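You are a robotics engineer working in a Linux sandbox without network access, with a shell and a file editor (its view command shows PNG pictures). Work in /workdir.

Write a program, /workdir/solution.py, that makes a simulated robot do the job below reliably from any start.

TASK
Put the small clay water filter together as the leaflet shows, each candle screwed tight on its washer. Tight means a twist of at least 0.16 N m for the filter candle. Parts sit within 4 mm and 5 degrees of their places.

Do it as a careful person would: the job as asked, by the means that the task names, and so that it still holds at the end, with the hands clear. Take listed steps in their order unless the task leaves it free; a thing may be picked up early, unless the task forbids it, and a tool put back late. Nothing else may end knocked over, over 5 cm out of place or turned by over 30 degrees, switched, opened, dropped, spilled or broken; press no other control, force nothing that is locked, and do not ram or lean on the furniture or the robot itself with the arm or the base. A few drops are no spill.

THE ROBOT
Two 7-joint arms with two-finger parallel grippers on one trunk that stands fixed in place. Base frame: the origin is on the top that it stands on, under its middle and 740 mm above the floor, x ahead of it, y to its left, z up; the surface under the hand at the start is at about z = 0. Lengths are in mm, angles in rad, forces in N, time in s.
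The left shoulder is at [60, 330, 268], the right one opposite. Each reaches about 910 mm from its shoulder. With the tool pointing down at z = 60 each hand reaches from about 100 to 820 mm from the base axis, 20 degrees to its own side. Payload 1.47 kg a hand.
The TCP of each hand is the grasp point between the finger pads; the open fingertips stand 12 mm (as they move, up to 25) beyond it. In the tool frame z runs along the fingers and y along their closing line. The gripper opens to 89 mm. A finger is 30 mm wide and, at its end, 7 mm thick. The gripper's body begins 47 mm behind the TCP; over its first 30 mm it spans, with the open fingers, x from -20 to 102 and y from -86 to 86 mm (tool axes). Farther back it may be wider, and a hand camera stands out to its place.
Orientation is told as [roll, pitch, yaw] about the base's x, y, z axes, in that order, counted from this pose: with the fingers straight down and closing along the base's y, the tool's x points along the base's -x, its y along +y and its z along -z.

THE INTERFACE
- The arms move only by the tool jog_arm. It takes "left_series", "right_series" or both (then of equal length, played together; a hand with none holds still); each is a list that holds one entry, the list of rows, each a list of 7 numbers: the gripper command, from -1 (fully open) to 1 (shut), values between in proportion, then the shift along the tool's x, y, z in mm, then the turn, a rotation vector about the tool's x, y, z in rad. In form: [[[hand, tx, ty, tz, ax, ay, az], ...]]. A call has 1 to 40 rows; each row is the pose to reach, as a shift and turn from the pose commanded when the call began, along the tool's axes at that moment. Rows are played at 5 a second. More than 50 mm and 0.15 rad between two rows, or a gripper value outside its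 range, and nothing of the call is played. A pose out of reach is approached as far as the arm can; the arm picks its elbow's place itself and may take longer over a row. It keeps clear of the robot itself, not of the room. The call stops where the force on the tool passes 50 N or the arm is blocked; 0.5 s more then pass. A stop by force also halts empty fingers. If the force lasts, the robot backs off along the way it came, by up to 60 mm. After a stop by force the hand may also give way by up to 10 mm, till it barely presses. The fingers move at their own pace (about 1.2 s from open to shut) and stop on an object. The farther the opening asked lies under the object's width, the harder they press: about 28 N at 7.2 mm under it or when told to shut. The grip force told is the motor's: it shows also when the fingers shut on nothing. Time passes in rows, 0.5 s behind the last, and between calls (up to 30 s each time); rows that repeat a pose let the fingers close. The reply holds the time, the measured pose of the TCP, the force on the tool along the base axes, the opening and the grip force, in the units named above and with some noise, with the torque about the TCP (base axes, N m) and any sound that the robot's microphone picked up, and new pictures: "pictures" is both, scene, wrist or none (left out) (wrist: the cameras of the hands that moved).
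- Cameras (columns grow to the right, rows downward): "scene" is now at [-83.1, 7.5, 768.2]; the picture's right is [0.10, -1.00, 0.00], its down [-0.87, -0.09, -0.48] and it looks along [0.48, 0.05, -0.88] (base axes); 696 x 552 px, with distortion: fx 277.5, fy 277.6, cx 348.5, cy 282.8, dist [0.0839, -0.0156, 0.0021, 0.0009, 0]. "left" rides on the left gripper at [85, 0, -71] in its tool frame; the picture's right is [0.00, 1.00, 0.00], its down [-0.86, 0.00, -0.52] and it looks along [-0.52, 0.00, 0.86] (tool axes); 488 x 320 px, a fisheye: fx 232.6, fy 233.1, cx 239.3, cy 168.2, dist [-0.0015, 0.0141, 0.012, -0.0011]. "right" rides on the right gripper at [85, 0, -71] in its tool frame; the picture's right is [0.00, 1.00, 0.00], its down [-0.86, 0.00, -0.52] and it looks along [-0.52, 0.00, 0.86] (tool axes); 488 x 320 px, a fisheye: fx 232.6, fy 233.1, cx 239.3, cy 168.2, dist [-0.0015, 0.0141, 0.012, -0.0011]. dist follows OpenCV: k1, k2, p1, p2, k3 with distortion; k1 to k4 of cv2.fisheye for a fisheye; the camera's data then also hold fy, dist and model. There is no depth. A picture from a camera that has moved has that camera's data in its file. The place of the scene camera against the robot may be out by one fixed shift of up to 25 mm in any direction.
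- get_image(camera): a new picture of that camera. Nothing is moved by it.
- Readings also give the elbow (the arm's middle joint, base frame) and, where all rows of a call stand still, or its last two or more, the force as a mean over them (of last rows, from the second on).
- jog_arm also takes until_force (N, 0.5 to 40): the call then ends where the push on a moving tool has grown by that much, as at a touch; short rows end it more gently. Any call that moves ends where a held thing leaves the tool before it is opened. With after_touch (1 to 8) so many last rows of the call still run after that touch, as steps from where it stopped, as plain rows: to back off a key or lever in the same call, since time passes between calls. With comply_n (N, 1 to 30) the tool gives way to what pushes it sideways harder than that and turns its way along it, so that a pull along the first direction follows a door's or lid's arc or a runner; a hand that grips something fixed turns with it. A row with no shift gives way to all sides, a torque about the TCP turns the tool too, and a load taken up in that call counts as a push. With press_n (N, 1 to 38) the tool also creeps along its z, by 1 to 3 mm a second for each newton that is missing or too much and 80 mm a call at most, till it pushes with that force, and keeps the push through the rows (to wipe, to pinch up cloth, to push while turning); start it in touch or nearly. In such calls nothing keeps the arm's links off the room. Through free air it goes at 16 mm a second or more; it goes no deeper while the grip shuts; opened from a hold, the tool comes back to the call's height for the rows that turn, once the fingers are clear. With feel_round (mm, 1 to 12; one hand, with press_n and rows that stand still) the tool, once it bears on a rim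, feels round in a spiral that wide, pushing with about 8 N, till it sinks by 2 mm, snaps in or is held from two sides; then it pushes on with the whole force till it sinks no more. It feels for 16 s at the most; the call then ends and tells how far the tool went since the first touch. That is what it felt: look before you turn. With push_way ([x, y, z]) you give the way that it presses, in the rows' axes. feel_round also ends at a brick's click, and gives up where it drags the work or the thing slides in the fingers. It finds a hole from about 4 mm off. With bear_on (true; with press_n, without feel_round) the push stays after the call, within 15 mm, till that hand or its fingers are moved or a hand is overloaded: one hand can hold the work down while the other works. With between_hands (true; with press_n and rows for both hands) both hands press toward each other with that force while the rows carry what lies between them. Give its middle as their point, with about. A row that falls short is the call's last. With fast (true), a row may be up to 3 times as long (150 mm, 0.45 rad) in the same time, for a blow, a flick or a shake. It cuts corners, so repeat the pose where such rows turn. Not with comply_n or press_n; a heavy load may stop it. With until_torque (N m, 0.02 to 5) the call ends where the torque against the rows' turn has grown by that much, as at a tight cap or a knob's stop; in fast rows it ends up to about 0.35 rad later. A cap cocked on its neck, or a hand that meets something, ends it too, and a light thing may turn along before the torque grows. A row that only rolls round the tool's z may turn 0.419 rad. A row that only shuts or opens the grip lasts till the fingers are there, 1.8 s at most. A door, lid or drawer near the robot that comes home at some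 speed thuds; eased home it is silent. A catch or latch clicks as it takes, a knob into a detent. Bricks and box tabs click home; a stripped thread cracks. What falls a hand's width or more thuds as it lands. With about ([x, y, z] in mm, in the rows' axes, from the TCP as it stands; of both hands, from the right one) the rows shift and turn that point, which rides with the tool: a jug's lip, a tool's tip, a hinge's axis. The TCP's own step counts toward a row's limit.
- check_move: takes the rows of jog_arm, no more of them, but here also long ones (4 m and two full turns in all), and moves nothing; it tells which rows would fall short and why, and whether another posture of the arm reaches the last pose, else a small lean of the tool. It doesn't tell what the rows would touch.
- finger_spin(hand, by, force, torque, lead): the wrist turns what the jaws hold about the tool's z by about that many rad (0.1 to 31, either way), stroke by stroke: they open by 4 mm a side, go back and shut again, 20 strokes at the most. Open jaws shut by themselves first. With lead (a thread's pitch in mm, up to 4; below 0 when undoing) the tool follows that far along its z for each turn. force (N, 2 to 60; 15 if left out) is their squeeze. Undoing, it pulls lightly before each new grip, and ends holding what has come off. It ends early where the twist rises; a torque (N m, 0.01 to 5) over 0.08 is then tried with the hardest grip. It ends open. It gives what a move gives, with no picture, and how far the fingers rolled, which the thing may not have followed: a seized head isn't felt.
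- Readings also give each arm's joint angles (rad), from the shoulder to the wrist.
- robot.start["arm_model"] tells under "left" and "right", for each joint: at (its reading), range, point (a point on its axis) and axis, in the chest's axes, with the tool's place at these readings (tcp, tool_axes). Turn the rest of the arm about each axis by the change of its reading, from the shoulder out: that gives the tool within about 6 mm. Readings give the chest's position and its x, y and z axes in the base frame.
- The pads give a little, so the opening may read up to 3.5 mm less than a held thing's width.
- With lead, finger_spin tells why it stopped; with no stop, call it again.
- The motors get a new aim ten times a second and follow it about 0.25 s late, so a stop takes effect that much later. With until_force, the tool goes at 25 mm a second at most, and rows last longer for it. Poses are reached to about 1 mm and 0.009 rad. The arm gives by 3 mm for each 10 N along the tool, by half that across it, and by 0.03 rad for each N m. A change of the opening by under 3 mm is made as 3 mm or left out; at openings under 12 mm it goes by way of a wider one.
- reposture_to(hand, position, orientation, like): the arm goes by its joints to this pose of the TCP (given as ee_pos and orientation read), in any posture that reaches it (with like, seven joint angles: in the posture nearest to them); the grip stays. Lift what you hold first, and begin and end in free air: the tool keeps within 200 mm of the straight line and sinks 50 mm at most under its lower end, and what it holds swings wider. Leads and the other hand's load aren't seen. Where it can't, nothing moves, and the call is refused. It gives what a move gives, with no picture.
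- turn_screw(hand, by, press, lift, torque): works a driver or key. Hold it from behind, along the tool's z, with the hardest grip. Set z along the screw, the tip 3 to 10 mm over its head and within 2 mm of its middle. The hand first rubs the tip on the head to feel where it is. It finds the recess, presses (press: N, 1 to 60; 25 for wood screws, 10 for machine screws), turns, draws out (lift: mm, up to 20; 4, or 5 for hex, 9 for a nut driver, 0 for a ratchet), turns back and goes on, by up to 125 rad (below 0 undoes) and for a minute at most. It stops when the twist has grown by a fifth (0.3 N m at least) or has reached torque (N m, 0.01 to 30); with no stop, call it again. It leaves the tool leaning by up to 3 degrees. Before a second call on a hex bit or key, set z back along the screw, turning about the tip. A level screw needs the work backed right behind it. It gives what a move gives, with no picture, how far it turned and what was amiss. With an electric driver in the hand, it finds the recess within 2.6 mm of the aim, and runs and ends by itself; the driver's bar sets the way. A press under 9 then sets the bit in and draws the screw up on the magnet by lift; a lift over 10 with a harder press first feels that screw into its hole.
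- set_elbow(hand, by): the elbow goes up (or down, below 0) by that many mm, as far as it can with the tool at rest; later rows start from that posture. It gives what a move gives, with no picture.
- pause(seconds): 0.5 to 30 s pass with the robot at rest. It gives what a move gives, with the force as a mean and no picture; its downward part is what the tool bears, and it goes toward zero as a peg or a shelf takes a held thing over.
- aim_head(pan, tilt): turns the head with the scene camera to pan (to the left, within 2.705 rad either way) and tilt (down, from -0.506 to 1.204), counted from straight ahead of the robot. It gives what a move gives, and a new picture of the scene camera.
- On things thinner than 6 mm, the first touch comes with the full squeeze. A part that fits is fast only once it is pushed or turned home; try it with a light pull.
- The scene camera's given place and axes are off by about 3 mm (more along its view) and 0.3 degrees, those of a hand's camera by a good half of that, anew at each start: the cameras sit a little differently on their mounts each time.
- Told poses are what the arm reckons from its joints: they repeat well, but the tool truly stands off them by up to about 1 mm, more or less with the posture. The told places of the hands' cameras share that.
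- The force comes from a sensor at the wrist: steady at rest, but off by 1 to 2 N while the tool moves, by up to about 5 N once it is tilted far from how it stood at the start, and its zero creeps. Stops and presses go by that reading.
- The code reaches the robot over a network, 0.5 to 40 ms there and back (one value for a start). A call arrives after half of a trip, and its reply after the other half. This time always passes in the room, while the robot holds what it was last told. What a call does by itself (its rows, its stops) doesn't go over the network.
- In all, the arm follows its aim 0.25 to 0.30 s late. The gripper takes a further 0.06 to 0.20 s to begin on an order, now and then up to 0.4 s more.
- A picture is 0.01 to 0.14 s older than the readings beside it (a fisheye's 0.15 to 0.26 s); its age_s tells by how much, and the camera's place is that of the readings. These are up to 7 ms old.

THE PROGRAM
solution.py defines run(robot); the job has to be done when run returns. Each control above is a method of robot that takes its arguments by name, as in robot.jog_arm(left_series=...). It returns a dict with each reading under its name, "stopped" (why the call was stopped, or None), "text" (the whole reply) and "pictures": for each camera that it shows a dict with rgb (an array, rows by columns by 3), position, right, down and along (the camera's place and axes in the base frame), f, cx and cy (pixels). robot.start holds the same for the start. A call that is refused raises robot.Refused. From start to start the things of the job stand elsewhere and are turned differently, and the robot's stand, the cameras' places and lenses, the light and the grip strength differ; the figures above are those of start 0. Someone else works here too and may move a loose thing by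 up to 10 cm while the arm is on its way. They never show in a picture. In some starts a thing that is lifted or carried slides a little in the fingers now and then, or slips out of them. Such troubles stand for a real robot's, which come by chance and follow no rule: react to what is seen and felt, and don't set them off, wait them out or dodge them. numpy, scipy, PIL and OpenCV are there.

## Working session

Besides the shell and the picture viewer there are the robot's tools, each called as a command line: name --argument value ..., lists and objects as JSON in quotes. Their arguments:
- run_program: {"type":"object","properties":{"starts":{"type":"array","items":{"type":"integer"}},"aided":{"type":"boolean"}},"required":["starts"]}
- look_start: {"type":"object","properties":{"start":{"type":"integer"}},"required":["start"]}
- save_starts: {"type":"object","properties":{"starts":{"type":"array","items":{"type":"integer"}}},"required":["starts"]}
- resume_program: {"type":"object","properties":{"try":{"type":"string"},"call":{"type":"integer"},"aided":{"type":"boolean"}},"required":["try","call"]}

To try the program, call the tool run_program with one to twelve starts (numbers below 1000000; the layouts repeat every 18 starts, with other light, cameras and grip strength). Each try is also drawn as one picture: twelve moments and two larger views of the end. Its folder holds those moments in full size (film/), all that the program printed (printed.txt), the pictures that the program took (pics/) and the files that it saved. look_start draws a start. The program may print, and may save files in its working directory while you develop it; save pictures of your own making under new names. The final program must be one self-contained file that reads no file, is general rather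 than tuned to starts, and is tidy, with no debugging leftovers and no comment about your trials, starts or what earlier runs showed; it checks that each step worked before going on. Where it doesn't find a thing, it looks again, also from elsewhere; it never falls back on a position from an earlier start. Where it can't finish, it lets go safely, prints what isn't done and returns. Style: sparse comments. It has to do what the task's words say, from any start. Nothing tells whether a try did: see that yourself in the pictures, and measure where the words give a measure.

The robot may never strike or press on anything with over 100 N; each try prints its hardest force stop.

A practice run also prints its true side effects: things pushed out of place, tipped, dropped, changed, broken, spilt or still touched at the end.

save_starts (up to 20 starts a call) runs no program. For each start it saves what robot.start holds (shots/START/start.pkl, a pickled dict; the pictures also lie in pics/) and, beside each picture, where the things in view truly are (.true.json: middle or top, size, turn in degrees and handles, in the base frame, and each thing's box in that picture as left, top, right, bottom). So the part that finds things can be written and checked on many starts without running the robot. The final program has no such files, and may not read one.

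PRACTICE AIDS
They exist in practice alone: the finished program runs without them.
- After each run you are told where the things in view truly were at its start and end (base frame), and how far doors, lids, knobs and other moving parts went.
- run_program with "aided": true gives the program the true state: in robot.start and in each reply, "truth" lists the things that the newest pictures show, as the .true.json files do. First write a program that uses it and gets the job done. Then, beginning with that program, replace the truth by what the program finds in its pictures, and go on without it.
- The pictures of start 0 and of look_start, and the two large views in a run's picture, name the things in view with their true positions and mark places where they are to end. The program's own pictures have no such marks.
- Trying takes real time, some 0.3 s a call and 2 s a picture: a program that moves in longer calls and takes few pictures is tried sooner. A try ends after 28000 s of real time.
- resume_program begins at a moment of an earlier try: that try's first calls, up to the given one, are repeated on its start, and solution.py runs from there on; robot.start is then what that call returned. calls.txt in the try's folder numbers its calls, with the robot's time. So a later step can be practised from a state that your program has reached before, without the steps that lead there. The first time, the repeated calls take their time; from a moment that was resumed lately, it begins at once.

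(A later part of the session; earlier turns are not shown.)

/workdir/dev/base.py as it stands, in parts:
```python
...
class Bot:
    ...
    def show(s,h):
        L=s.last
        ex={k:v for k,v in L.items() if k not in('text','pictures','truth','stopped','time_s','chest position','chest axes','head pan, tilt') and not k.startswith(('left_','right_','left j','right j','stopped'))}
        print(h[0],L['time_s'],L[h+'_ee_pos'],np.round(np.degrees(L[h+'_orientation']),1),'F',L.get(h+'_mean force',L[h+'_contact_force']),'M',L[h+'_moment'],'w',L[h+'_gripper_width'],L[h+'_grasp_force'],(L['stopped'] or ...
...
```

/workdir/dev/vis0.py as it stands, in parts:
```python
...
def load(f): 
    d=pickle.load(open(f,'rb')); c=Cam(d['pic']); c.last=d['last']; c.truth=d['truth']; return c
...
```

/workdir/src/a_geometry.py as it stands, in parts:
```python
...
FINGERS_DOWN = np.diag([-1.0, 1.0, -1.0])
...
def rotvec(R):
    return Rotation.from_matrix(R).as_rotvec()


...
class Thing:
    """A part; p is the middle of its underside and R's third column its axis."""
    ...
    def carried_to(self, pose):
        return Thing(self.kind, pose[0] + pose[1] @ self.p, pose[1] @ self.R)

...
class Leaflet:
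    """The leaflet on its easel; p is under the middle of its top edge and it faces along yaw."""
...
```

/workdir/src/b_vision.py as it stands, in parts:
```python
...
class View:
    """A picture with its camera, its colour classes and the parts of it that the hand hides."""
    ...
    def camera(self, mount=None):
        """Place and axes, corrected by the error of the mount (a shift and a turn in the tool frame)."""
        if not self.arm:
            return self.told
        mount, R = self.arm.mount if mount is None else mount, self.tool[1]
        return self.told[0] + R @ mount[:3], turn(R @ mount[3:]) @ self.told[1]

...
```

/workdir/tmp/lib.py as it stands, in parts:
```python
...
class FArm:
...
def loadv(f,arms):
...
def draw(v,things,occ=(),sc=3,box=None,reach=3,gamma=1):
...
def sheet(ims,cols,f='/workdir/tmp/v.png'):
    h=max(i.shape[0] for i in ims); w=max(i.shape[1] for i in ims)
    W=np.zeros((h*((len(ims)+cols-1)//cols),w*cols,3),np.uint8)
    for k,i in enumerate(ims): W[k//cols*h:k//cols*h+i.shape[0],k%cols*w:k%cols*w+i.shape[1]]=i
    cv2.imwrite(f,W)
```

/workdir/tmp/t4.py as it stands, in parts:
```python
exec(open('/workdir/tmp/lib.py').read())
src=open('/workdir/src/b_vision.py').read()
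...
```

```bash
        arm = next((arm for arm in self.arms if arm.held), None) or self.use(self.arms[0])
        if not arm.held:
            self.pick(arm, candle)
        views = self.sight_stud(arm, stud)
        self.hover(arm, plate.studs[stud] - UP * STUD_ENTRY, 105, q_cost=lambda q: np.abs(arm.roll_room(1, q) - 5))
        self.measure(plate, views + [self.check_load(arm)])
        if degrees_between(arm.load.axis, -UP) > 5:
            raise Askew("the candle has slid in the fingers")
        seat = plate.studs[stud] - UP * STUD_ENTRY
        if not self.feel_on(arm, seat, STUD_ENTRY, 3.0):
            raise Failed("the candle doesn't go onto its stud")
        self.screw(arm)
        self.anchor = arm.carried.p
        self.let_go(arm, 50)
        self.shift(candle, Thing("candle", plate.studs[stud] - UP * (STUD_LENGTH - WASHER_SQUASHED)))
        self.mounted.append(candle)

    def screw(self, arm):
        """Turns the held candle in, stroke by stroke, and tightens it against the wrist's torque reading."""
        candle, turned, slack = arm.held, 0.0, arm.twisting()
        while turned < 40:
            if arm.roll_room(1) < 0.7:
                self.regrip(arm)
            before, slow = arm.pose[1], turned > 16
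            stroke = min(arm.roll_room(1), 2.3 if slow else max(16.1 - turned, 0.5))
            free = arm.twist(stroke, arm.carried.p, PITCH, 0.06 if slow else 0.145, until_torque=0.08)
            turned += stroke if free else wrap(bearing(before[:, 0]) - bearing(arm.pose[1][:, 0]) - stroke / 2) + stroke / 2
            self.check_grip(arm)
            if not free:
                break
        for _ in range(25):
            if arm.roll_room(1) < 0.1:
                self.regrip(arm)
            if arm.twisting() - slack > TIGHT:
                return
            arm.twist(0.035, arm.carried.p, PITCH, 0.035)
        raise Failed(f"the {candle.kind} doesn't tighten")

    def regrip(self, arm):
        candle = arm.carried
        arm.set_opening(GRIPS["candle"].release)
        arm.line(flat(candle.p) + UP * arm.aim[0][2], down(bearing(-arm.aim[1][:, 0])), settle=0)
        arm.twist(-arm.roll_room(-1), arm.aim[0], 0, 0.4)
        arm.trim(np.zeros(3), candle.p)
        arm.set_opening(0)
        arm.load = Thing("candle", flat(arm.pose[0]) + UP * candle.p[2]).seen_from(arm.pose)

    def centre_plate(self):
        """Tightening shifts and turns the plate; the last candle serves as a handle to bring it back."""
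        arm, plate, pot, handle = self.use(self.arms[0]), self.the("plate"), self.the("lower pot"), self.mounted[-1]
        for tries_left in (2, 1, 0):
            views = self.inspect(arm, plate)
            if not (self.measure(plate, views) and self.measure(pot, views)):
                self.observe(arm, plate)
                raise Failed("can't make out how the plate sits")
            lag = bearing(self.anchor - plate.p) - bearing(handle.p - plate.p)
            self.shift(plate, Thing("plate", plate.p, turn(UP * lag) @ plate.R))
            # It is turned clockwise only, the way that keeps the candle tight.
            excess = max(0.0, (bearing(plate.R[:, 0]) - bearing(-self.tap) + 0.06) % (2 * np.pi / 3) - 0.06)
            if norm(flat(pot.p - plate.p)) < 1 and excess < 0.05 or not tries_left:
                return
            goal = Thing("plate", flat(pot.p) + UP * plate.p[2], turn(-UP * excess) @ plate.R)
            p, R, cost = upright_grasps(handle, self.board)
            i, q = arm.approach(p, R, cost, UP * 55, GRIPS["candle"].release, lambda q: np.abs(arm.roll_room(1, q) - 4))
            arm.travel(q)
            if not arm.line(p[i], R[i], step=5, until_force=4):
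                raise Failed("the hand met something on its way to the candle")
            arm.set_opening(0)
            (p, R), poses = arm.aim, []
            for k in np.linspace(0, 1, 4 + int(excess / 0.04))[1:]:
                spin = turn(-UP * excess * k)
                poses.append((plate.p + (goal.p - plate.p) * k + spin @ (p - plate.p), spin @ R))
            arm.play(poses + poses[-1:])
            self.shift(plate, goal)
            self.anchor = arm.pose[0]
            arm.set_opening(GRIPS["candle"].release)
            arm.rise(50)

    # ---- sealing ring

    def place_ring(self):
        arm = self.fetch("ring")
        ring, plate = arm.held, self.the("plate")
        views = self.observe(arm, plate)
        # The fingers don't fit between the candles and the rim, so the ring is let go just over the rim.
        for drop in range(22, 50, 3):
            with contextlib.suppress(Blocked):
                self.hover(arm, plate.at(PLATE_FLOOR + drop), 115 - drop, spins=fan(72))
                break
        else:
            raise Blocked("no room for the ring")
        self.check_load(arm)
        self.align(arm, plate.at(PLATE_FLOOR + drop), 2)
        self.measure(plate, views + [self.check_load(arm)])
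        self.align(arm, plate.at(PLATE_FLOOR + drop), 0, tolerance=0.25)
        self.let_go(arm)
        for _ in range(4):
            self.find_ring(arm, ring)
            if ring.tilt < 2.5 and norm(ring.p - plate.at(PLATE_FLOOR)) < 3.5:
                self.mounted.append(ring)
                return
            self.nudge_ring(arm, ring)
        raise Failed("the ring doesn't lie on the plate's floor")

    def find_ring(self, arm, ring):
        plate = self.the("plate")
        self.shift(ring, Thing("ring", plate.at(PLATE_FLOOR)))
        views = [self.picture(arm, ring, 25)]
        views.append(self.picture(arm, ring, 25, views))
        trials = [Thing("ring", plate.at(PLATE_FLOOR + 9), turn(0.115 * way)) for way in heading(fan(6))]
        trials = [ring.copy()] + trials + [Thing("ring", plate.at(plate.height))]
        best = 0.0, None
        for trial in trials:
            best = max(best, (fit(trial, views, near(trial, 10, 6, 4), self.occluders(ring)), trial), key=lambda pair: pair[0])
            if best[0] > 0.85:
                break
        if best[0] < 0.55:
            raise Failed("the ring isn't in the plate")
        self.shift(ring, best[1])

    def nudge_ring(self, arm, ring):
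        """Pushes the side of the ring that hangs on the rim inward, with the edge of the shut fingers."""
        plate = self.the("plate")
        out = unit(flat(-ring.axis if ring.tilt > 2.5 else ring.p - plate.p))
        start = plate.at(plate.height + 1.5 + fingertip(0)) + out * (plate.radius + 15 + 6)
        arm.set_opening(0)
        arm.travel(arm.approach(start[None], down(bearing(-out))[None], np.zeros(1), UP * 60, 0)[1])
        if arm.line(start, down(bearing(-out)), step=5, until_force=4):
            arm.shift(-out * (plate.radius + 6 - ring.radius + 0.5), step=1, until_force=3)
        arm.shift(out * 5)
        arm.rise(50)

    # ---- upper pot and lid

    def stack(self, kind, base, height, rise, entry):
        """Sets a thing of the kind on the base, whose rim stands entry over the seat."""
        arm = self.fetch(kind)
        thing = arm.held
        self.observe(arm, base)
        seat = flat(base.at(height)) + UP * base.at(height)[2]
        self.hover(arm, seat, rise)
        self.check_load(arm)
        if rise > entry + 40:
            self.align(arm, seat, rise - 5)
            self.align(arm, seat, entry + 8)
            self.check_load(arm)
        self.align(arm, seat, entry + 4)
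        if self.lower(arm, seat, force=4, beyond=5) > 3.5:
            arm.shift(UP * 25)
            raise Failed(f"the {kind} doesn't go home")
        self.let_go(arm)
        self.shift(thing, Thing(kind, seat))
        if not self.measure(thing, self.inspect(arm, thing), loosely=True):
            raise Failed(f"the {kind} isn't in its place")
        if thing.tilt > 3 or norm(thing.p - seat) > 4:
            raise Failed(f"the {kind} sits askew")
        self.shift(thing, Thing(kind, flat(thing.p) + UP * seat[2]))
        self.mounted.append(thing)

    def place_upper_pot(self):
        plate = self.the("plate")
        self.stack("upper pot", plate, PLATE_FLOOR + RING_THICK, 112, plate.height - PLATE_FLOOR - RING_THICK)

    def place_lid(self):
        pot = self.the("upper pot")
        self.stack("lid", pot, pot.height - LID_SPIGOT, 45, LID_SPIGOT)

    def withdraw(self):
        for arm in self.arms:
            with contextlib.suppress(Failed):
                if arm.held:
                    self.put_back(arm)
            with contextlib.suppress(Failed):
                arm.park()


def run(robot):
    job = Job(robot)
    steps = [("finding the parts", job.survey), ("standing the candles up", job.stand_candles), ("the plate", job.place_plate)]
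    steps += [(f"washer {stud + 1}", functools.partial(job.place_washer, stud)) for stud in range(3)]
    steps += [(f"candle {stud + 1}", functools.partial(job.mount_candle, stud)) for stud in range(3)]
    steps += [("centring the plate", job.centre_plate), ("the sealing ring", job.place_ring),
              ("the upper pot", job.place_upper_pot), ("the lid", job.place_lid)]
    for done, (_, step) in enumerate(steps):
        try:
            job.attempt(step)
        except Failed as failure:
            print(f"Stopped: {failure}. Not done: {', '.join(name for name, _ in steps[done:])}.")
            break
    else:
        print("The filter is put together.")
    job.withdraw()
EOF
python - <<'EOF'
g=open('/workdir/src/a_geometry.py').read()
g=g.replace("import heapq\n","import collections\nimport contextlib\nimport functools\nimport heapq\n")
g=g.replace("STUD_CIRCLE, STUD_TOP, PLATE_FLOOR, PLATE_SPIGOT = 42.3, 29.0, 12.0, 8.0\nTAP_HEIGHT = 74.0","STUD_CIRCLE, STUD_TOP, PLATE_FLOOR, STUD_ENTRY = 42.3, 29.0, 12.0, 6.5\nSTUD_LENGTH = STUD_TOP - PLATE_FLOOR\nTAP_HEIGHT, LID_SPIGOT, PLATE_LEAD = 74.0, 9.0, 0.6")
g=g.replace('''    """There is no room for the hand."""
''','''    """There is no room for the hand."""


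class Askew(Failed):
    """A thing lies badly in the hand."""


class Lost(Failed):
    """A thing isn't near where it was."""

    def __init__(self, thing):
        super().__init__(f"the {thing.kind} isn't where it was")
        self.thing = thing
''')
open('/workdir/src/a_geometry.py','w').write(g)
m=open('/workdir/src/c_motion.py').read()
m=m.replace('''        raise Failed(f"the {self.hand} arm has no free posture there")''','''        raise Blocked(f"the {self.hand} arm has no free posture there")''')
m=m.replace('''    def rise(self''','''    def roll_room(self, sense, q=None):
        """How far the wrist can still roll, clockwise as seen from behind the tool for a positive sense."""
        q = self.q if q is None else q
        return 2.7 - sense * np.sign(self.chain.axis[6] @ self.chain.tool[:, 2]) * q[..., 6]

    def twist(self, angle, pivot, pitch, step, **options):
        """Turns the tool clockwise round the vertical through the pivot, sinking as a thread of that pitch does."""
        p, R = self.aim
        pivot = pivot + p - self.pose[0] if pitch else p
        poses = [(pivot + turn(-UP * a) @ (p - pivot) - UP * a * pitch / (2 * np.pi), turn(-UP * a) @ R)
                 for a in np.linspace(0, angle, 1 + int(np.ceil(abs(angle) / step)))[1:]]
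        return self.play(poses, **options)

    def twisting(self):
        """The torque that resists a clockwise turn."""
        self.cell.reply = self.robot.pause(seconds=0.5)
        return self.reading("moment")[2]

    def rise(self''')
open('/workdir/src/c_motion.py','w').write(m)
EOF
cat > dev/harness.py <<'EOF'


# ======== DEV HARNESS (not in the final program)
import pickle, time, os, sys, traceback
np.set_printoptions(precision=1, suppress=True, linewidth=220)
_KIND={'candle plate':'plate','rubber washer':'washer','sealing ring':'ring','upper clay pot':'upper pot','clay lid':'lid','filter candle':'candle','lower clay pot':'lower pot'}
class _S: n=0; depth=0; f=None; truth=[]; npic=0; cell=None; cpu=0
def _log(*a):
    _S.f.write(f'{_S.n:4d} '+' '*_S.depth+' '.join(str(x) for x in a)+'\n'); _S.f.flush()
def _terr(t):
    best=None
    for x in _S.truth:
        if _KIND.get(x['name'])==t.kind and 'centre' in x:
            c=np.array(x['centre'],float)
            if t.kind=='lower pot': c=c-31*heading(np.radians(x['yaw']-90))
            if best is None or norm(t.middle-c)<norm(best[0]): best=(t.middle-c,x['tilt'],x['yaw'])
    return '' if best is None else f' err{best[0]} tt{best[1]} ty{best[2]}'
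def _d(x):
    if isinstance(x,Thing): return f'<{x.kind} {x.middle} tilt {x.tilt:.1f}>'
    if isinstance(x,Arm): return x.hand[0].upper()
    if isinstance(x,View): return f'v{x.no}'
    if isinstance(x,(list,tuple)): return '['+','.join(_d(y) for y in x[:4])+']'
    if isinstance(x,np.ndarray): return str(x) if x.size<=7 else f'a{x.shape}'
    if isinstance(x,float): return f'{x:.3g}'
    return getattr(x,'__name__',None) or (str(x)[:40] if not isinstance(x,functools.partial) else x.func.__name__)
class _Robot:
    def __init__(s,r): s.r=r; s.start=r.start; s.Refused=r.Refused
    def __getattr__(s,name):
        def call(**k):
            _S.n+=1
            rep=getattr(s.r,name)(**k)
            if rep.get('truth'): _S.truth=rep['truth']
            h=k.get('hand') or ('left' if 'left_series' in k else 'right' if 'right_series' in k else None)
            if h:
                opt={a:b for a,b in k.items() if a.startswith('until')}
                _log(f"  . {name[:3]} {h[0]} t{rep['time_s']:.0f}",np.array(rep[h+'_ee_pos']),'w',rep[h+'_gripper_width'],'g',rep[h+'_grasp_force'],'F',np.array(rep[h+'_contact_force']),'Mz',rep[h+'_moment'][2],f"q7 {rep[h+'_joint angles'][6]:.2f}",opt or '',('STOP '+rep['stopped'][:70]) if rep['stopped'] else '',rep.get('heard') or '')
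            elif rep.get('heard'): _log('  . heard',rep['heard'])
            return rep
        return call
_vinit=View.__init__
def _view_init(s,picture,arm=None):
    _vinit(s,picture,arm); s.no=_S.npic; _S.npic+=1
    c=_S.cell
    pickle.dump({'pic':picture,'hand':arm and arm.hand,'pose':s.tool,'width':arm and arm.width,'mount':arm and arm.mount.copy(),'truth':_S.truth,
      'things':[(t.kind,t.p.copy(),t.R.copy()) for t in c.things if not(arm and t is arm.held)],'load':arm and arm.load and (arm.load.kind,arm.load.p,arm.load.R),'leaflet':c.leaflet and (c.leaflet.p,c.leaflet.yaw)},open(f'v{s.no:03d}.pkl','wb'))
View.__init__=_view_init
def _wrap(cls,name,after=None,enter=True):
    f=getattr(cls,name)
    @functools.wraps(f)
    def g(s,*a,**k):
        if enter: _log('>',name,*[_d(x) for x in a])
        _S.depth+=1
        try: r=f(s,*a,**k)
        except Failed as e:
            _S.depth-=1; _log('!',name,type(e).__name__,e); raise
        _S.depth-=1
        if after: _log('=',name,after(s,r,*a))
        return r
    setattr(cls,name,g)
_fit=fit
def fit(*a,**k):
    _S.q=q=_fit(*a,**k); return q
_wrap(Cell,'measure',lambda s,r,t,v,*a:f"{r} q{_S.q:.2f} {_d(v)} {_d(t)}{_terr(t)}"+(f' yaw {np.degrees(bearing(t.R[:,0])):.1f} {s.studs_seen}' if t.kind=='plate' else ''),False)
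_wrap(Cell,'check_load',lambda s,r,a:f"q{_S.q:.2f} {_d(r)} mid {a.load.middle} axis {a.load.axis*57.3}{_terr(a.carried)}",False)
_wrap(Cell,'calibrate',lambda s,r,a:f"q{_S.q:.2f} {a.mount*[1,1,1,573,573,573]}")
_wrap(Cell,'lower',lambda s,r,a,seat,*x:f"{r:.1f} off {a.carried.p-seat}",False)
_wrap(Cell,'find_missing',lambda s,r,*a:' '.join(_d(t) for t in s.things),False)
_wrap(Arm,'approach',lambda s,r,p,R,c,*a:f"{p[r[0]]} z{R[r[0]][:,2]*10} x{R[r[0]][:,0]*10} cost {c[r[0]]:.1f} q{r[1]}",False)
_wrap(Arm,'twisting',lambda s,r:f'{r:.3f}',False)
for _n in 'pick hover align let_go observe hunt'.split(): _wrap(Cell,_n)
for _n in 'stand_a_candle place_plate place_washer mount_candle screw centre_plate place_ring nudge_ring stack put_back recover withdraw'.split(): _wrap(Job,_n)
_wrap(Job,'find_ring',lambda s,r,a,t:f'q{_S.q:.2f} {_d(t)}{_terr(t)}',False)
def _state(job):
    ix=lambda t:job.things.index(t)
    return dict(things=[(t.kind,t.p,t.R) for t in job.things],mounted=[ix(t) for t in job.mounted],board=job.board and (job.board.centre,bearing(job.board.axes[0])),
      leaflet=job.leaflet and (job.leaflet.p,job.leaflet.yaw),rest={k:v for k,v in job.__dict__.items() if isinstance(v,(np.ndarray,float,int))},
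      arms=[dict(mount=a.mount,aim=a.aim,opening=a.opening) for a in job.arms],reply={k:v for k,v in job.reply.items() if k not in('pictures','truth')},n=_S.n,npic=_S.npic)
_attempt=Job.attempt
def _att(s,step,*a,**k):
    if _S.depth or getattr(_S,'inside',0): return _attempt(s,step,*a,**k)
    _S.step+=1
    if _S.step<_S.first or _S.step>LAST: return
    pickle.dump(_state(s),open(f'state{_S.step}.pkl','wb')); _log('#### step',_S.step,'call',_S.n,f'cpu {time.process_time():.0f}')
    _S.inside=1
    try: return _attempt(s,step,*a,**k)
    finally: _S.inside=0
Job.attempt=_att
_jinit=Job.__init__
def _ji(s,robot):
    if RESUME:
        robot.start=pickle.load(open(f'/workdir/runs/{RESUME[0]}/start.pkl','rb'))
    pickle.dump(robot.start,open('start.pkl','wb'))
    _jinit(s,robot); _S.cell=s; _S.step=-1; _S.first=0
    if RESUME:
        d=pickle.load(open(f'/workdir/runs/{RESUME[0]}/state{RESUME[1]}.pkl','rb')); _S.first=RESUME[1]; _S.n=d['n']; _S.npic=d['npic']
        s.things=[Thing(*t) for t in d['things']]; s.mounted=[s.things[i] for i in d['mounted']]; s.board=Board(*d['board']); s.leaflet=d['leaflet'] and Leaflet(*d['leaflet'])
        s.__dict__.update(d['rest']); s.reply=d['reply']
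        for a,x in zip(s.arms,d['arms']): a.__dict__.update(x)
Job.__init__=_ji
_run=run
def run(robot):
    _S.f=open('log.txt','w')
    try: _run(_Robot(robot))
    except Exception: _log(traceback.format_exc()); print(traceback.format_exc()[-700:])
    _log('#### end',f'cpu {time.process_time():.0f}')
EOF
cat > build.sh <<'EOF'
#!/bin/bash
# usage: build.sh final | build.sh [LAST [RUN STEP]]
cd /workdir
cat src/a_geometry.py src/b_vision.py src/c_motion.py src/d_cell.py src/e_steps.py > solution.py
if [ "$1" != final ]; then
  if [ -n "$2" ]; then R="('$2',$3)"; else R=None; fi
  printf "\nLAST=${1:-99}; RESUME=$R\n" >> solution.py; cat dev/harness.py >> solution.py
fi
python -m py_compile solution.py && python -m pyflakes solution.py 2>/dev/null | head
EOF
chmod +x build.sh; ./build.sh
```

```text
(no output)
```

run_program --starts '[3]' --aided true

```text
start 3: the program ran to its end; ended at 1563 s after 957 calls; force stops 0; side effects: none; picture: runs/016_start3/film.png
truly, at the start (base frame, mm): candle plate middle [117.0, -145.0, 27.0], turned 45.0 degrees; rubber washer middle [197.0, -327.0, 21.0], turned 45.0 degrees; rubber washer middle [236.0, -287.0, 21.0], turned 45.0 degrees; rubber washer middle [276.0, -247.0, 21.0], turned 45.0 degrees; sealing ring middle [325.0, -134.0, 23.0], turned 45.0 degrees; upper clay pot middle [598.0, 336.0, 71.0], turned 45.0 degrees; clay lid middle [587.0, 127.0, 35.0], turned 45.0 degrees; filter candle middle [748.0, 309.0, 34.0], turned -122.0 degrees; filter candle middle [707.0, 207.0, 34.0], turned 69.0 degrees; filter candle middle [480.0, 203.0, 34.0], turned -36.0 degrees; lower clay pot middle [393.0, 59.0, 85.0], turned 45.0 degrees; filter board middle [407.0, 46.0, 10.0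], turned 45.0 degrees; filter leaflet middle [414.0, 448.0, 133.0], turned 44.0 degrees
truly, at the end (base frame, mm): candle plate middle [117.0, -145.0, 27.0], turned 45.0 degrees; rubber washer middle [197.0, -327.0, 21.0], turned 45.0 degrees; rubber washer middle [236.0, -287.0, 21.0], turned 45.0 degrees; rubber washer middle [276.0, -247.0, 21.0], turned 45.0 degrees; sealing ring middle [325.0, -134.0, 23.0], turned 45.0 degrees; upper clay pot middle [598.0, 336.0, 71.0], turned 45.0 degrees; clay lid middle [587.0, 127.0, 35.0], turned 45.0 degrees; filter candle middle [227.0, -15.0, 34.0], turned -154.0 degrees; filter candle middle [707.0, 216.0, 34.0], turned 69.0 degrees; filter candle middle [478.0, 204.0, 34.0], turned -36.0 degrees; filter leaflet middle [414.0, 448.0, 133.0], turned 44.0 degrees
can't make out the candle in the hand; trying again
can't make out the candle in the hand; trying again
can't make out the candle in the hand; trying again
can't make out the candle in the hand; trying again
can't make out the candle in the hand; trying again
can't make out the candle in the hand; trying again
can't make out the candle in the hand; trying again
can't make out the candle in the hand; trying again
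can't make out the candle in the hand; trying again
can't make out the candle in the hand; trying again
can't make out the candle in the hand; trying again
can't make out the candle in the hand; trying again
can't make out the candle in the hand; trying again
can't make out the candle in the hand; trying again
can't make out the candle in the hand; trying again
can't make out the candle in the hand; trying again
can't make out the candle in the hand; trying again
can't make out the candle in the hand; trying again
can't make out the candle in the hand; trying again
can't make out the candle in the hand; trying again
can't make out the candle in the hand; trying again
can't make out the candle in the hand; trying again
can't make out the candle in the hand; trying again
can't make out the candle in the hand; trying again
can't make out the candle in the hand; trying again
can't make out the candle in the hand; trying again
can't make out the candle in the hand; trying again
can't make out the candle in the hand; trying again
can't make out the candle in the hand; trying again
can't make out the candle in the hand; trying again
can't make out the candle in the hand; trying again
can't make out the candle in the hand; trying again
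can't make out the candle in the hand; trying again
can't make out the candle in the hand; trying again
can't make out the candle in the hand; trying again
Stopped: can't make out the candle in the hand. Not done: standing the candles up, the plate, washer 1, washer 2, washer 3, candle 1, candle 2, candle 3, centring the plate, the sealing ring, the upper pot, the lid.
```

```bash
cd /workdir && head -110 runs/016_start3/log.txt | cut -c1-210
```

```text
   0 #### step 0 call 0 cpu 1
   1   . rep l t2 [380.4 295.8 401.9] w 88.8 g 0.1 F [-0.1  0.3  0.2] Mz 0.0 q7 -1.23   
   2   . rep l t4 [280.6 423.6 440. ] w 88.8 g 0.0 F [0.1 0.1 0.1] Mz 0.0 q7 -0.01   
   3   . rep r t8 [ 281.  -423.7  440.2] w 88.8 g 0.0 F [ 0.4  0.  -0.2] Mz 0.0 q7 0.01   
   5   . rep r t11 [ 151.2 -243.8  350.9] w 88.8 g 0.0 F [0.3 0.3 0. ] Mz 0.01 q7 -0.57   
   8   . rep r t14 [307.  -87.9 350.8] w 88.8 g 0.2 F [ 0.3 -0.1  0. ] Mz 0.02 q7 -0.35   
  11   . rep r t16 [ 353.5 -271.   395.4] w 88.8 g 0.0 F [ 0.3 -0.3  0. ] Mz 0.02 q7 -0.18   
  12   . rep r t18 [ 281.  -423.6  440.3] w 88.8 g 0.1 F [ 0.2  0.2 -0.3] Mz -0.01 q7 0.01   
  13   . rep l t19 [377.9 245.  397. ] w 88.8 g 0.1 F [0.1 0.1 0. ] Mz 0.01 q7 -0.09   
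  14   . rep l t21 [306.5  12.2 350.8] w 88.8 g 0.0 F [-0.1  0.1  0. ] Mz 0.01 q7 -0.18   
  17   . rep l t24 [441.9 147.8 350.4] w 88.8 g 0.0 F [-0.3  0.4 -0.3] Mz 0.01 q7 -0.10   
  20   . rep l t27 [589.  271.9 351.7] w 88.8 g 0.1 F [ 0.  -0.3  0.1] Mz 0.03 q7 0.14   
  23   . rep l t30 [723.5 407.  350.5] w 88.8 g 0.0 F [ 0.1  0.1 -0.3] Mz 0.02 q7 -0.14   
  25 = find_missing <lower pot [370.2  81.3  82.3] tilt 0.2> <upper pot [596.9 335.4  69.3] tilt 0.4> <lid [585.7 126.9  32.7] tilt 0.3> <plate [ 113.7 -144.3   31.8] tilt 5.5>
  25 > hunt [lower pot,upper pot,lid,plate]
  26   . rep l t36 [506.9 446.6 445.9] w 88.8 g 0.0 F [0.  0.2 0. ] Mz 0.01 q7 -0.06   
  27   . rep l t37 [281.2 423.3 439.5] w 88.8 g 0.2 F [0.  0.3 0. ] Mz 0.0 q7 -0.01   
  27 > calibrate R
  27  > observe R <plate [ 113.7 -144.3   31.8] tilt 5.5>
  28     . rep r t40 [ 166.2 -174.3  195.1] w 88.8 g 0.0 F [0.2 0.  0.1] Mz -0.01 q7 -2.00   
  30   = measure False q0.54 [v7] <plate [ 113.7 -144.3   31.8] tilt 5.5> err[-3.3  0.7  4.8] tt0 ty45.0 yaw -0.1 [0, 1, 2]
  30   = measure True q0.95 [v7] <plate [ 115.6 -145.8   28.1] tilt 0.7> err[-1.4 -0.8  1.1] tt0 ty45.0 yaw 14.6 [0, 1, 2]
  31    . rep r t43 [ 142.1 -141.8  156.2] w 88.8 g 0.1 F [ 0.4  0.1 -0.1] Mz 0.01 q7 -2.11   
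  34    . rep r t46 [ 112.2 -163.5  220.9] w 88.8 g 0.1 F [ 0.1  0.1 -0.2] Mz 0.0 q7 -1.26   
  35    . rep r t48 [106.  -98.3 222.8] w 88.8 g 0.0 F [ 0.1  0.2 -0.2] Mz 0.0 q7 -0.42   
  38    . rep r t51 [ 109.2 -152.1  216.3] w 88.8 g 0.0 F [0.3 0.3 0.1] Mz 0.0 q7 0.55   
  41    . rep r t55 [ 130.5 -169.9  183. ] w 88.8 g 0.2 F [0.  0.2 0.1] Mz 0.01 q7 2.21   
  43 = calibrate q0.97 [ 0.7  0.4  0.6 -1.1 -0.7 -1.9]
  44   . rep r t59 [ 256.3 -254.9  320.9] w 88.8 g 0.1 F [ 0.1  0.2 -0.3] Mz 0.0 q7 1.08   
  45   . rep r t61 [ 280.4 -424.4  439.7] w 88.8 g 0.0 F [0.3 0.1 0.3] Mz 0.0 q7 0.01   
  45 > calibrate L
  45  > observe L <plate [ 115.9 -144.6   27. ] tilt 0.0>
  46     . rep l t63 [388.4 145.1 331.7] w 88.8 g 0.0 F [0.1 0.1 0. ] Mz 0.0 q7 -0.80   
  47     . rep l t65 [ 168.1 -114.2  189.8] w 88.8 g 0.1 F [ 0.   0.3 -0.3] Mz 0.0 q7 -1.60   
  49   = measure True q0.95 [v12] <plate [ 114.2 -144.7   26.2] tilt 0.1> err[-2.8  0.3 -0.8] tt0 ty45.0 yaw 14.7 [0, 1, 2]
  50    . rep l t69 [134.1 -69.4 280.1] w 88.8 g 0.1 F [0.  0.2 0.2] Mz 0.0 q7 0.15   
  51    . rep l t72 [ 146.  -126.6  196.2] w 88.8 g 0.0 F [0.3 0.1 0.2] Mz 0.01 q7 1.93   
  54    . rep l t75 [ 211.9 -181.2  197. ] w 88.8 g 0.0 F [0.1 0.5 0.1] Mz 0.01 q7 0.75   
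  57    . rep l t77 [ 212.4 -181.9  331.1] w 88.8 g 0.1 F [-0.1  0.5  0. ] Mz 0.01 q7 0.76   
  58    . rep l t79 [ 130.2 -141.3  449.2] w 88.8 g 0.0 F [0.1 0.3 0.1] Mz -0.03 q7 -0.42   
  59    . rep l t82 [147.5 -60.9 121.9] w 88.8 g 0.1 F [0.1 0.3 0. ] Mz -0.02 q7 -1.59   
  62    . rep l t86 [ 129.5 -135.4  461.2] w 88.8 g 0.1 F [ 0.4  0.3 -0.1] Mz -0.06 q7 -1.96   
  63    . rep l t88 [ 216.7 -177.4  229.5] w 88.8 g 0.0 F [ 0.1  0.3 -0.1] Mz 0.01 q7 -2.33   
  65 = calibrate q0.89 [-0.7 -0.4 -2.5 -0.7  0.3 -1.5]
  65 = measure True q0.98 [v1,v2,v3,v4] <lower pot [369.6  81.4  85.3] tilt 0.8> err[-1.4  0.5  0.3] tt0 ty45.0
  65 = measure True q0.96 [v4,v5,v6] <upper pot [595.6 335.1  71.4] tilt 0.3> err[-2.4 -0.9  0.4] tt0 ty45.0
  65 = measure True q0.99 [v2,v3,v4,v5] <lid [584.7 126.9  36. ] tilt 0.6> err[-2.3 -0.1  1. ] tt0 ty45.0
  65 = measure True q0.82 [v1,v2,v3] <plate [ 115.8 -144.4   28.5] tilt 1.8> err[-1.2  0.6  1.5] tt0 ty45.0 yaw 14.6 [0, 1]
  65 = find_missing <lower pot [369.6  81.4  85.3] tilt 0.8> <upper pot [595.6 335.1  71.4] tilt 0.3> <lid [584.7 126.9  36. ] tilt 0.6> <plate [ 115.8 -144.4   28.5] tilt 1.8> <ring [ 324.1 -133.9   22.5] tilt
  65 #### step 1 call 65 cpu 19
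  65 > stand_a_candle
  65  > pick L <candle [746.2 307.6  35. ] tilt 90.3>
  66     . jog l t100 [ 216.6 -177.4  229.3] w 64.0 g 0.3 F [0.2 0.4 0. ] Mz 0.02 q7 -2.33   
  66   > observe L <candle [746.2 307.6  35. ] tilt 90.3>
  67      . rep l t103 [568.8 -25.9 190.4] w 64.0 g 0.1 F [0.1 0.5 0. ] Mz 0.01 q7 -2.05   
  68      . rep l t105 [748.6 366.1 133.8] w 64.0 g 0.1 F [ 0.3  0.3 -0.1] Mz 0.0 q7 -1.78   
  70    = measure True q0.88 [v17] <candle [746.5 308.2  34.8] tilt 90.3> err[-1.5 -0.8  0.8] tt90 ty-122.0
  70   = approach [746.3 308.3  45.8] z[ -0.   0. -10.] x[ 8.5 -5.3 -0. ] cost 9.0 q[ 0.   0.9  0.   1.  -0.   1.2 -0.5]
  71     . rep l t109 [746.9 309.1 120.4] w 64.0 g 0.1 F [ 0.   0.2 -0.1] Mz 0.01 q7 -0.52   
  73   = measure True q0.92 [v17,v18] <candle [746.4 308.1  34.8] tilt 89.9> err[-1.6 -0.9  0.8] tt90 ty-122.0
  74     . jog l t112 [746.4 307.9  90.7] w 64.0 g 0.1 F [0.2 0.2 0.2] Mz 0.0 q7 -0.52   
  75     . jog l t114 [746.5 308.   46. ] w 64.0 g 0.0 F [ 0.2  0.4 -0.1] Mz 0.01 q7 -0.51 {'until_force': 4}  
  76     . jog l t116 [746.6 308.   46.3] w 43.6 g 27.2 F [-0.2  0.3  2.3] Mz 0.02 q7 -0.51   
  77     . jog l t118 [746.1 308.1  75.4] w 43.6 g 27.4 F [ 0.1  0.3 -1.5] Mz 0.01 q7 -0.51   
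  79   = check_load q0.29 v19 mid [-0.2  0.4 11.9] axis [-57.3  -0.1   1. ] err[-1.3 -1.   0.3] tt90 ty-121.0
  79  > hover L [[226. -14.  12.]] 70
  79   ! approach Blocked the left hand has no free way in
  79  ! hover Blocked the left hand has no free way in
  79  > hover L [[245.7 -54.7  34.5]] 70 [-0.4  0.9  0. ]
  79   = approach [224.5 -15.2  46.2] z[ 1.6  1.  -9.8] x[ 4.4 -9.  -0.2] cost 5.1 q[ 1.2 -0.1  0.   2.5 -0.3  0.8  0.3]
  80     . rep l t122 [522.7  24.3 439.7] w 43.6 g 27.3 F [ 0.1  0.  -1.4] Mz 0.02 q7 -0.12   
  81     . rep l t125 [225.8 -15.3 116.4] w 43.6 g 27.9 F [ 0.   0.2 -1.2] Mz 0.01 q7 0.27   
  83  = check_load q0.36 v20 mid [ 0.1  0.2 11.7] axis [-57.3  -0.2   0.6] err[-1.5  0.6  0.9] tt90 ty-154.0
  83  > align L [245.7 -54.7  34.5] 10 [-0.4  0.9  0. ] 3
  84     . jog l t132 [223.9 -15.2  56.4] w 43.6 g 27.5 F [ 0.2  0.1 -1.2] Mz 0.02 q7 0.36 {'until_force': 5}  
  85     . jog l t134 [224.  -15.   46.7] w 43.6 g 27.2 F [-0.1  0.5  0.4] Mz 0.02 q7 0.38 {'until_force': 3.0} STOP stopped in row 7 (left hand): the force on the tool changed by as much 
  85  = lower 0.6 off [-0.3 -0.2  0.6]
  85  > let_go L 60
  86     . jog l t135 [224.  -15.   46.6] w 55.5 g 0.2 F [ 0.1 -0.1 -0.1] Mz 0.02 q7 0.38   
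  87     . jog l t136 [214.  -20.7 105.5] w 55.5 g 0.0 F [ 0.2  0.1 -0.1] Mz 0.01 q7 0.31   
  88     . jog l t137 [213.9 -20.2 115.1] w 55.5 g 0.2 F [0.  0.1 0.1] Mz 0.01 q7 0.30   
  88  > observe L <candle [225.8 -14.2  35.2] tilt 89.9>
  89     . rep l t139 [196.   35.3 134.2] w 55.5 g 0.0 F [ 0.2 -0.1  0. ] Mz -0.01 q7 0.14   
  91   = measure True q0.90 [v21] <candle [225.  -14.3  34.8] tilt 90.0> err[-2.   0.7  0.8] tt91 ty-154.0
  91 > stand_a_candle
  91  > pick L <candle [703.8 206.   35.3] tilt 90.1>
  92     . jog l t141 [196.8  35.2 134.1] w 63.6 g 0.0 F [ 0.   0.1 -0.1] Mz 0.0 q7 0.14   
  92   > observe L <candle [703.8 206.   35.3] tilt 90.1>
  93      . rep l t144 [408.1  39.  426. ] w 63.6 g 0.0 F [ 0.3 -0.3 -0.1] Mz 0.02 q7 0.56   
  94      . rep l t146 [647.3 175.8 133.9] w 63.6 g 0.1 F [ 0.3  0.1 -0.3] Mz 0.01 q7 1.03   
  96    = measure True q0.90 [v22] <candle [704.6 207.5  34.9] tilt 90.1> err[-3.4 -0.5  0.9] tt90 ty69.0
  96   = approach [707.2 206.5  45.8] z[-1.5  0.5 -9.9] x[ 9.2 -3.6 -1.6] cost 2.2 q[ 0.2  1.1  0.   0.7 -0.   1.6 -0.2]
  97     . rep l t150 [707.4 192.5 131.3] w 63.6 g 0.1 F [0.4 0.3 0.1] Mz 0.0 q7 0.44   
  98     . rep l t151 [718.1 202.4 120.1] w 63.6 g 0.0 F [0.1 0.2 0.2] Mz 0.0 q7 -0.16   
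 100   = measure True q0.89 [v22,v23] <candle [704.6 207.9  34.5] tilt 91.1> err[-3.4 -0.1  0.5] tt90 ty69.0
 101     . jog l t153 [714.5 204.3  89.7] w 63.6 g 0.0 F [0.3 0.3 0.3] Mz 0.01 q7 -0.16   
 102     . jog l t156 [706.9 206.8  45.1] w 63.6 g 0.1 F [0.2 0.2 0.1] Mz 0.0 q7 -0.15 {'until_force': 4}  
 103     . jog l t159 [707.1 207.   45.4] w 43.6 g 27.6 F [ 0.3 -0.3  0.1] Mz 0.0 q7 -0.15   
 104     . jog l t160 [706.9 207.1  76.4] w 43.6 g 27.8 F [ 0.1  0.3 -1. ] Mz 0.0 q7 -0.15   
 106   = check_load q0.42 v24 mid [-0.7  0.2 11.3] axis [56.6  0.1 -9. ] err[-2.7  0.1  0.6] tt90 ty69.0
 106  > hover L [[726. 226.  12.]] 70
 106   = approach [722.9 215.4  59.7] z[ 2.6  9.5 -1.6] x[0.4 1.5 9.9] cost 10.6 q[ 0.5  1.2  0.   0.8 -1.3  1.7  2.1]
 107     . rep l t164 [723.2 234.6 221.2] w 43.6 g 27.4 F [ 0.4 -0.1 -1. ] Mz 0.05 q7 0.99   
 108     . rep l t167 [723.4 215.7 129.6] w 43.6 g 27.2 F [ 0.4 -0.1 -1.5] Mz 0.06 q7 2.13   
 110  ! check_load Askew can't make out the candle in the hand
 110 ! stand_a_candle Askew can't make out the candle in the hand
 110 > recover can't make out the candle in the hand 5
 110  > put_back L
 110   > hover L [662.4 224.4  35.4] 50 [ 0.9 -0.4 -0. ]
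 110    = approach [706.7 206.   45.5] z[-1.3  1.6 -9.8] x[ 9.2 -3.4 -1.8] cost 0.8 q[ 0.2  1.   0.   0.9 -0.1  1.4 -0.1]
```

```bash
cd /workdir && cat >> tmp/lib.py <<'EOF'
class Rec: pass
def loadn(D,n):
    d=pickle.load(open(f'/workdir/runs/{D}/v{n:03d}.pkl','rb'))
    a=None
    if d['hand']: a=FArm(); a.pose=d['pose']; a.width=d['width']; a.mount=d['mount']; a.hand=d['hand']
    v=View(d['pic'],a); v.things=[Thing(*t) for t in d['things']]; v.load=d['load'] and Thing(*d['load']); v.carried=v.load and v.load.carried_to(d['pose']); v.truth=d['truth']
    v.leaflet=d['leaflet'] and Leaflet(*d['leaflet']); return v
EOF
cat > tmp/show.py <<'EOF'
# show.py RUN scale cols n1 n2 ... : recorded views with the model as it was before each view was used
exec(open('/workdir/tmp/lib.py').read())
D,sc,cols=sys.argv[1],float(sys.argv[2]),int(sys.argv[3]); ims=[]
for n in sys.argv[4:]:
    v=loadn(D,int(n.rstrip('r'))); T=v.things+([v.carried] if v.load else [])
    im=draw(v,[] if n.endswith('r') else [t for t in T if norm(t.middle-v.camera()[0])<450],T,sc)
    cv2.putText(im,n,(5,22),0,.8,(0,255,255),2); ims.append(im)
sheet(ims,cols)
EOF
python tmp/show.py 016_start3 1.8 2 19 24 25 25r
```

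```text
(no output)
```

View /workdir/tmp/v.png

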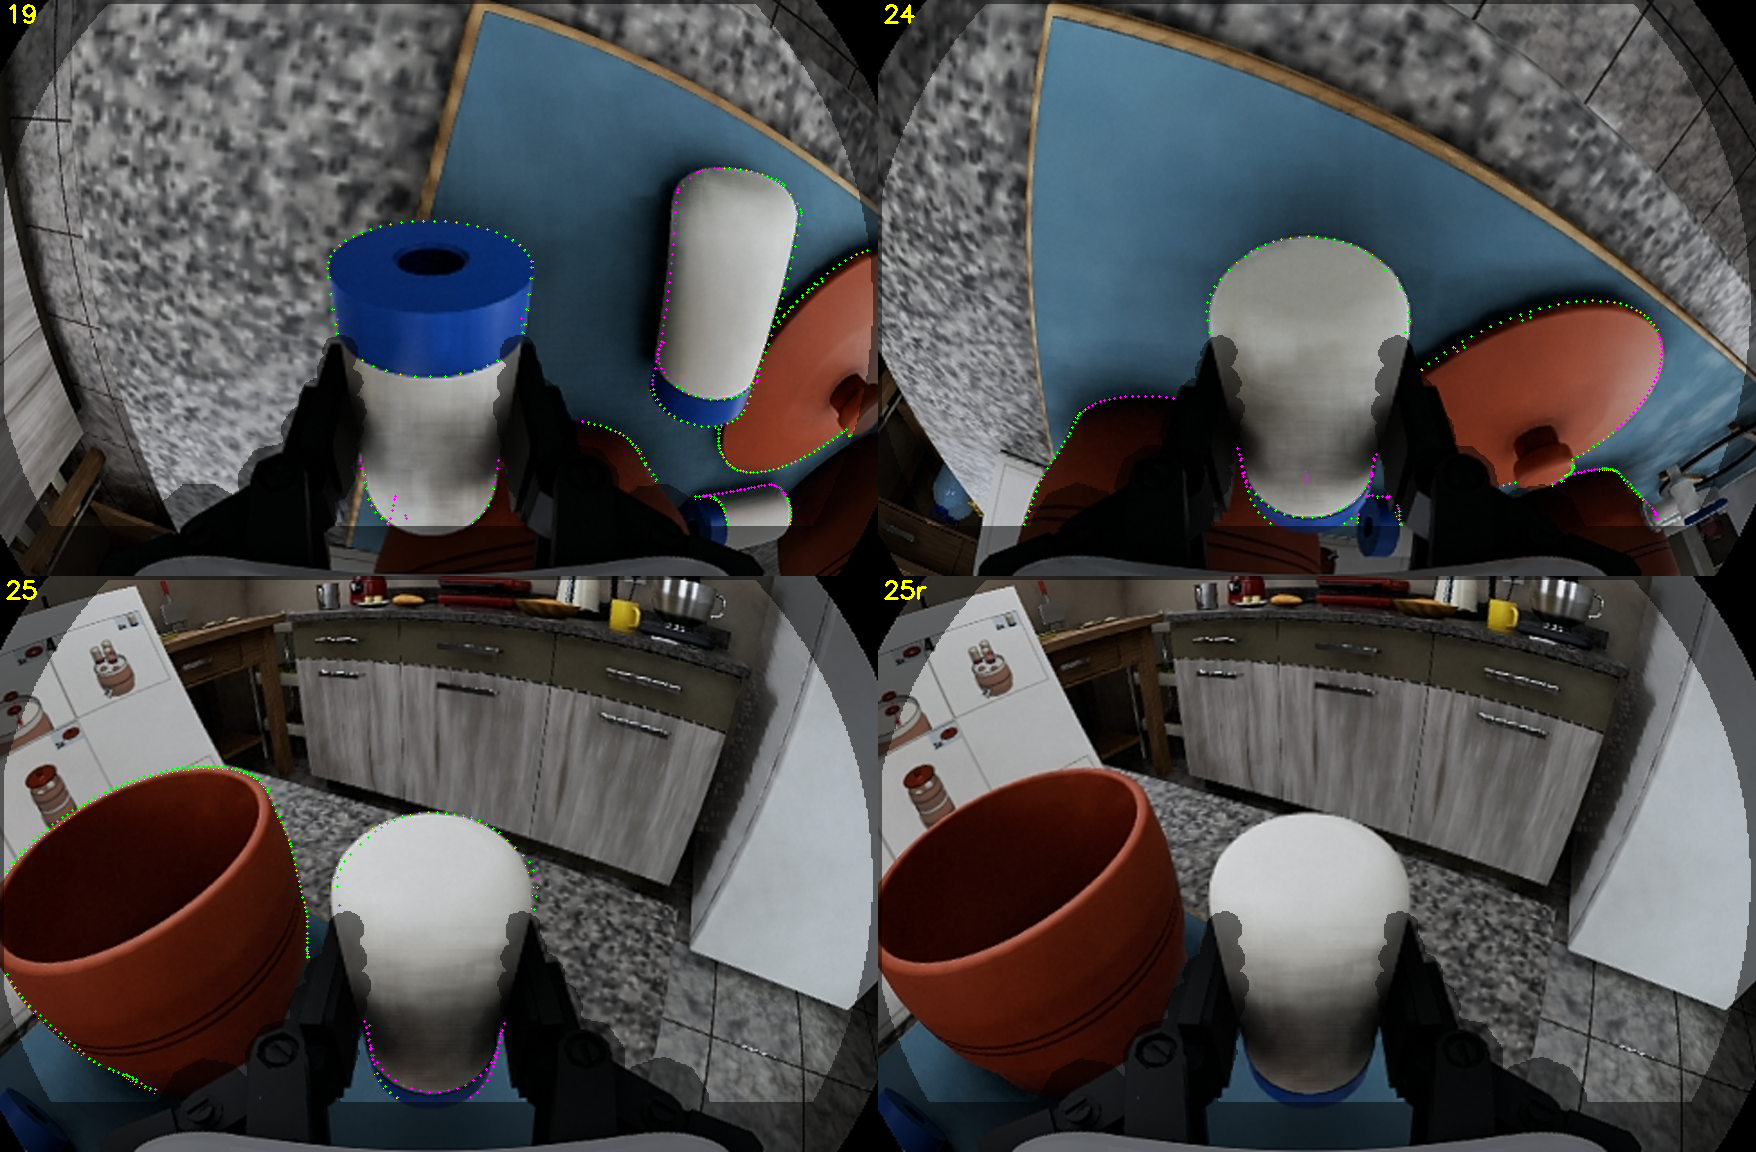

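```bash
cd /workdir && cat > tmp/t5.py <<'EOF'
exec(open('/workdir/tmp/lib.py').read())
np.set_printoptions(precision=3)
R0=None
for n in [3,4,12,14,17,19,20,24,25,26,27,28,29,30,31]:
    v=loadn('016_start3',n); p,R=v.tool; Rc=R.T@v.told[1]
    if R0 is None: R0=Rc
    print(n,R.T@(v.told[0]-p),np.degrees(rotvec(Rc@R0.T)),Rotation.from_matrix(R@FINGERS_DOWN).as_euler('xyz'))
d=pickle.load(open('runs/016_start3/v025.pkl','rb'))['pic']; print({k:v for k,v in d.items() if k!='rgb'})
EOF
python tmp/t5.py; sed -n '107,112p' runs/016_start3/calls.txt | cut -c1-400
```

```text
3 [ 84.908   0.698 -70.713] [0. 0. 0.] [0.002 0.27  2.098]
4 [ 84.327   0.269 -70.525] [ 0.007 -0.046 -0.006] [0.    0.269 2.62 ]
12 [ 85.652   0.186 -70.48 ] [-0.003 -0.019 -0.035] [-0.     0.272  0.525]
14 [ 84.62    0.517 -70.455] [ 0.035  0.001 -0.041] [-0.002 -0.3    2.784]
17 [ 85.012   0.798 -70.62 ] [ 0.012 -0.033 -0.025] [-0.     0.271  1.566]
19 [ 84.62    0.898 -70.465] [ 0.067 -0.078 -0.007] [-0.001 -0.009  2.59 ]
20 [ 85.063   0.722 -70.446] [ 0.033 -0.064 -0.062] [-0.189 -0.017  2.025]
24 [ 84.69    0.75  -70.507] [ 0.061 -0.012 -0.07 ] [ 0.003 -0.178  2.77 ]
25 [ 85.031  -0.779 -71.066] [ 0.04  -0.066 -0.094] [-0.012  1.412 -1.847]
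26 [ 84.31    0.267 -70.751] [ 0.071 -0.014 -0.023] [-0.001  0.272 -2.62 ]
27 [ 84.363   0.594 -70.646] [ 0.078  0.008 -0.045] [ 0.007 -0.159  2.77 ]
28 [ 84.778   0.447 -70.41 ] [ 0.05   0.027 -0.058] [ 0.007 -0.159  2.77 ]
29 [ 84.615  -0.636 -71.083] [-0.105 -0.045 -0.098] [-0.019  1.436 -1.97 ]
30 [ 84.425  -0.012 -70.602] [ 0.051 -0.037 -0.062] [-0.002  0.269 -2.618]
31 [ 84.557   0.559 -70.498] [ 0.008 -0.025 -0.044] [ 0.002 -0.155  2.772]
{'position': array([708. , 161.1, 224.8]), 'right': array([ 0.965, -0.261, -0.002]), 'down': array([-0.17 , -0.624, -0.763]), 'along': array([ 0.198,  0.737, -0.646]), 'f': 232.6, 'cx': 239.3, 'cy': 168.2, 'fy': 233.1, 'dist': array([-0.002,  0.014,  0.012, -0.001]), 'model': 'fisheye', 'age_s': 0.191}
107 164.5 s reposture_to
108 166.6 s reposture_to
109 167.6 s pause
110 167.6 s get_image
111 170.6 s reposture_to
112 172.8 s reposture_to
```

```bash
cd /workdir && cat > tmp/t5.py <<'EOF'
exec(open('/workdir/tmp/lib.py').read())
np.set_printoptions(precision=3)
def go(rows,tag):
    A=np.vstack([np.hstack([R,np.eye(3)]) for p,R,c in rows]); b=np.concatenate([c-p for p,R,c in rows])
    x=np.linalg.lstsq(A,b,rcond=None)[0]; r=(b-A@x).reshape(-1,3)
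    x0=np.linalg.lstsq(A[:,:3],b,rcond=None)[0]
    print(tag,len(rows),x,'res',r.std(0),'rigid only',(b-A[:,:3]@x0).reshape(-1,3).std(0))
    return r
R={'left':[],'right':[]}
for f in sorted(glob.glob('runs/016_start3/v*.pkl')):
    d=pickle.load(open(f,'rb'))
    if d['hand']: R[d['hand']].append((*d['pose'],d['pic']['position']))
for h in R: r=go(R[h],h)
for D in ['014_start26','015_start18','015_start21','015_start24']:
  arms={}; R={'left':[],'right':[]}
  for f in sorted(glob.glob(f'runs/{D}/0*.pkl'))[2:]:
    v=loadv(f,arms); R[v.arm.hand].append((*v.tool,v.told[0]))
  for h in R:
    if len(R[h])>3: r=go(R[h],D+h)
EOF
python tmp/t5.py
```

```text
left 158 [ 85.068  -0.01  -70.653  -0.707  -0.19   -0.111] res [0.141 0.172 0.153] rigid only [0.261 0.24  0.271]
right 7 [ 84.978  -0.08  -70.432  -0.846   0.214   0.071] res [0.106 0.158 0.165] rigid only [0.23  0.307 0.163]
014_start26left 27 [ 84.977   0.025 -70.808  -0.831   0.15   -0.231] res [0.166 0.131 0.137] rigid only [0.176 0.148 0.135]
014_start26right 22 [ 85.034   0.047 -70.659  -0.915   0.539  -0.158] res [0.173 0.163 0.177] rigid only [0.175 0.175 0.183]
015_start18left 4 [ 85.26    0.017 -71.028   1.007  -0.021  -0.689] res [0.033 0.137 0.082] rigid only [0.119 0.392 0.077]
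015_start21left 4 [ 85.836   0.111 -70.741   0.4     0.506  -0.5  ] res [0.034 0.229 0.143] rigid only [0.142 0.281 0.159]
015_start24left 4 [ 84.322  -0.079 -69.132   0.316   1.027   1.474] res [0.031 0.048 0.037] rigid only [0.453 0.226 0.049]
```

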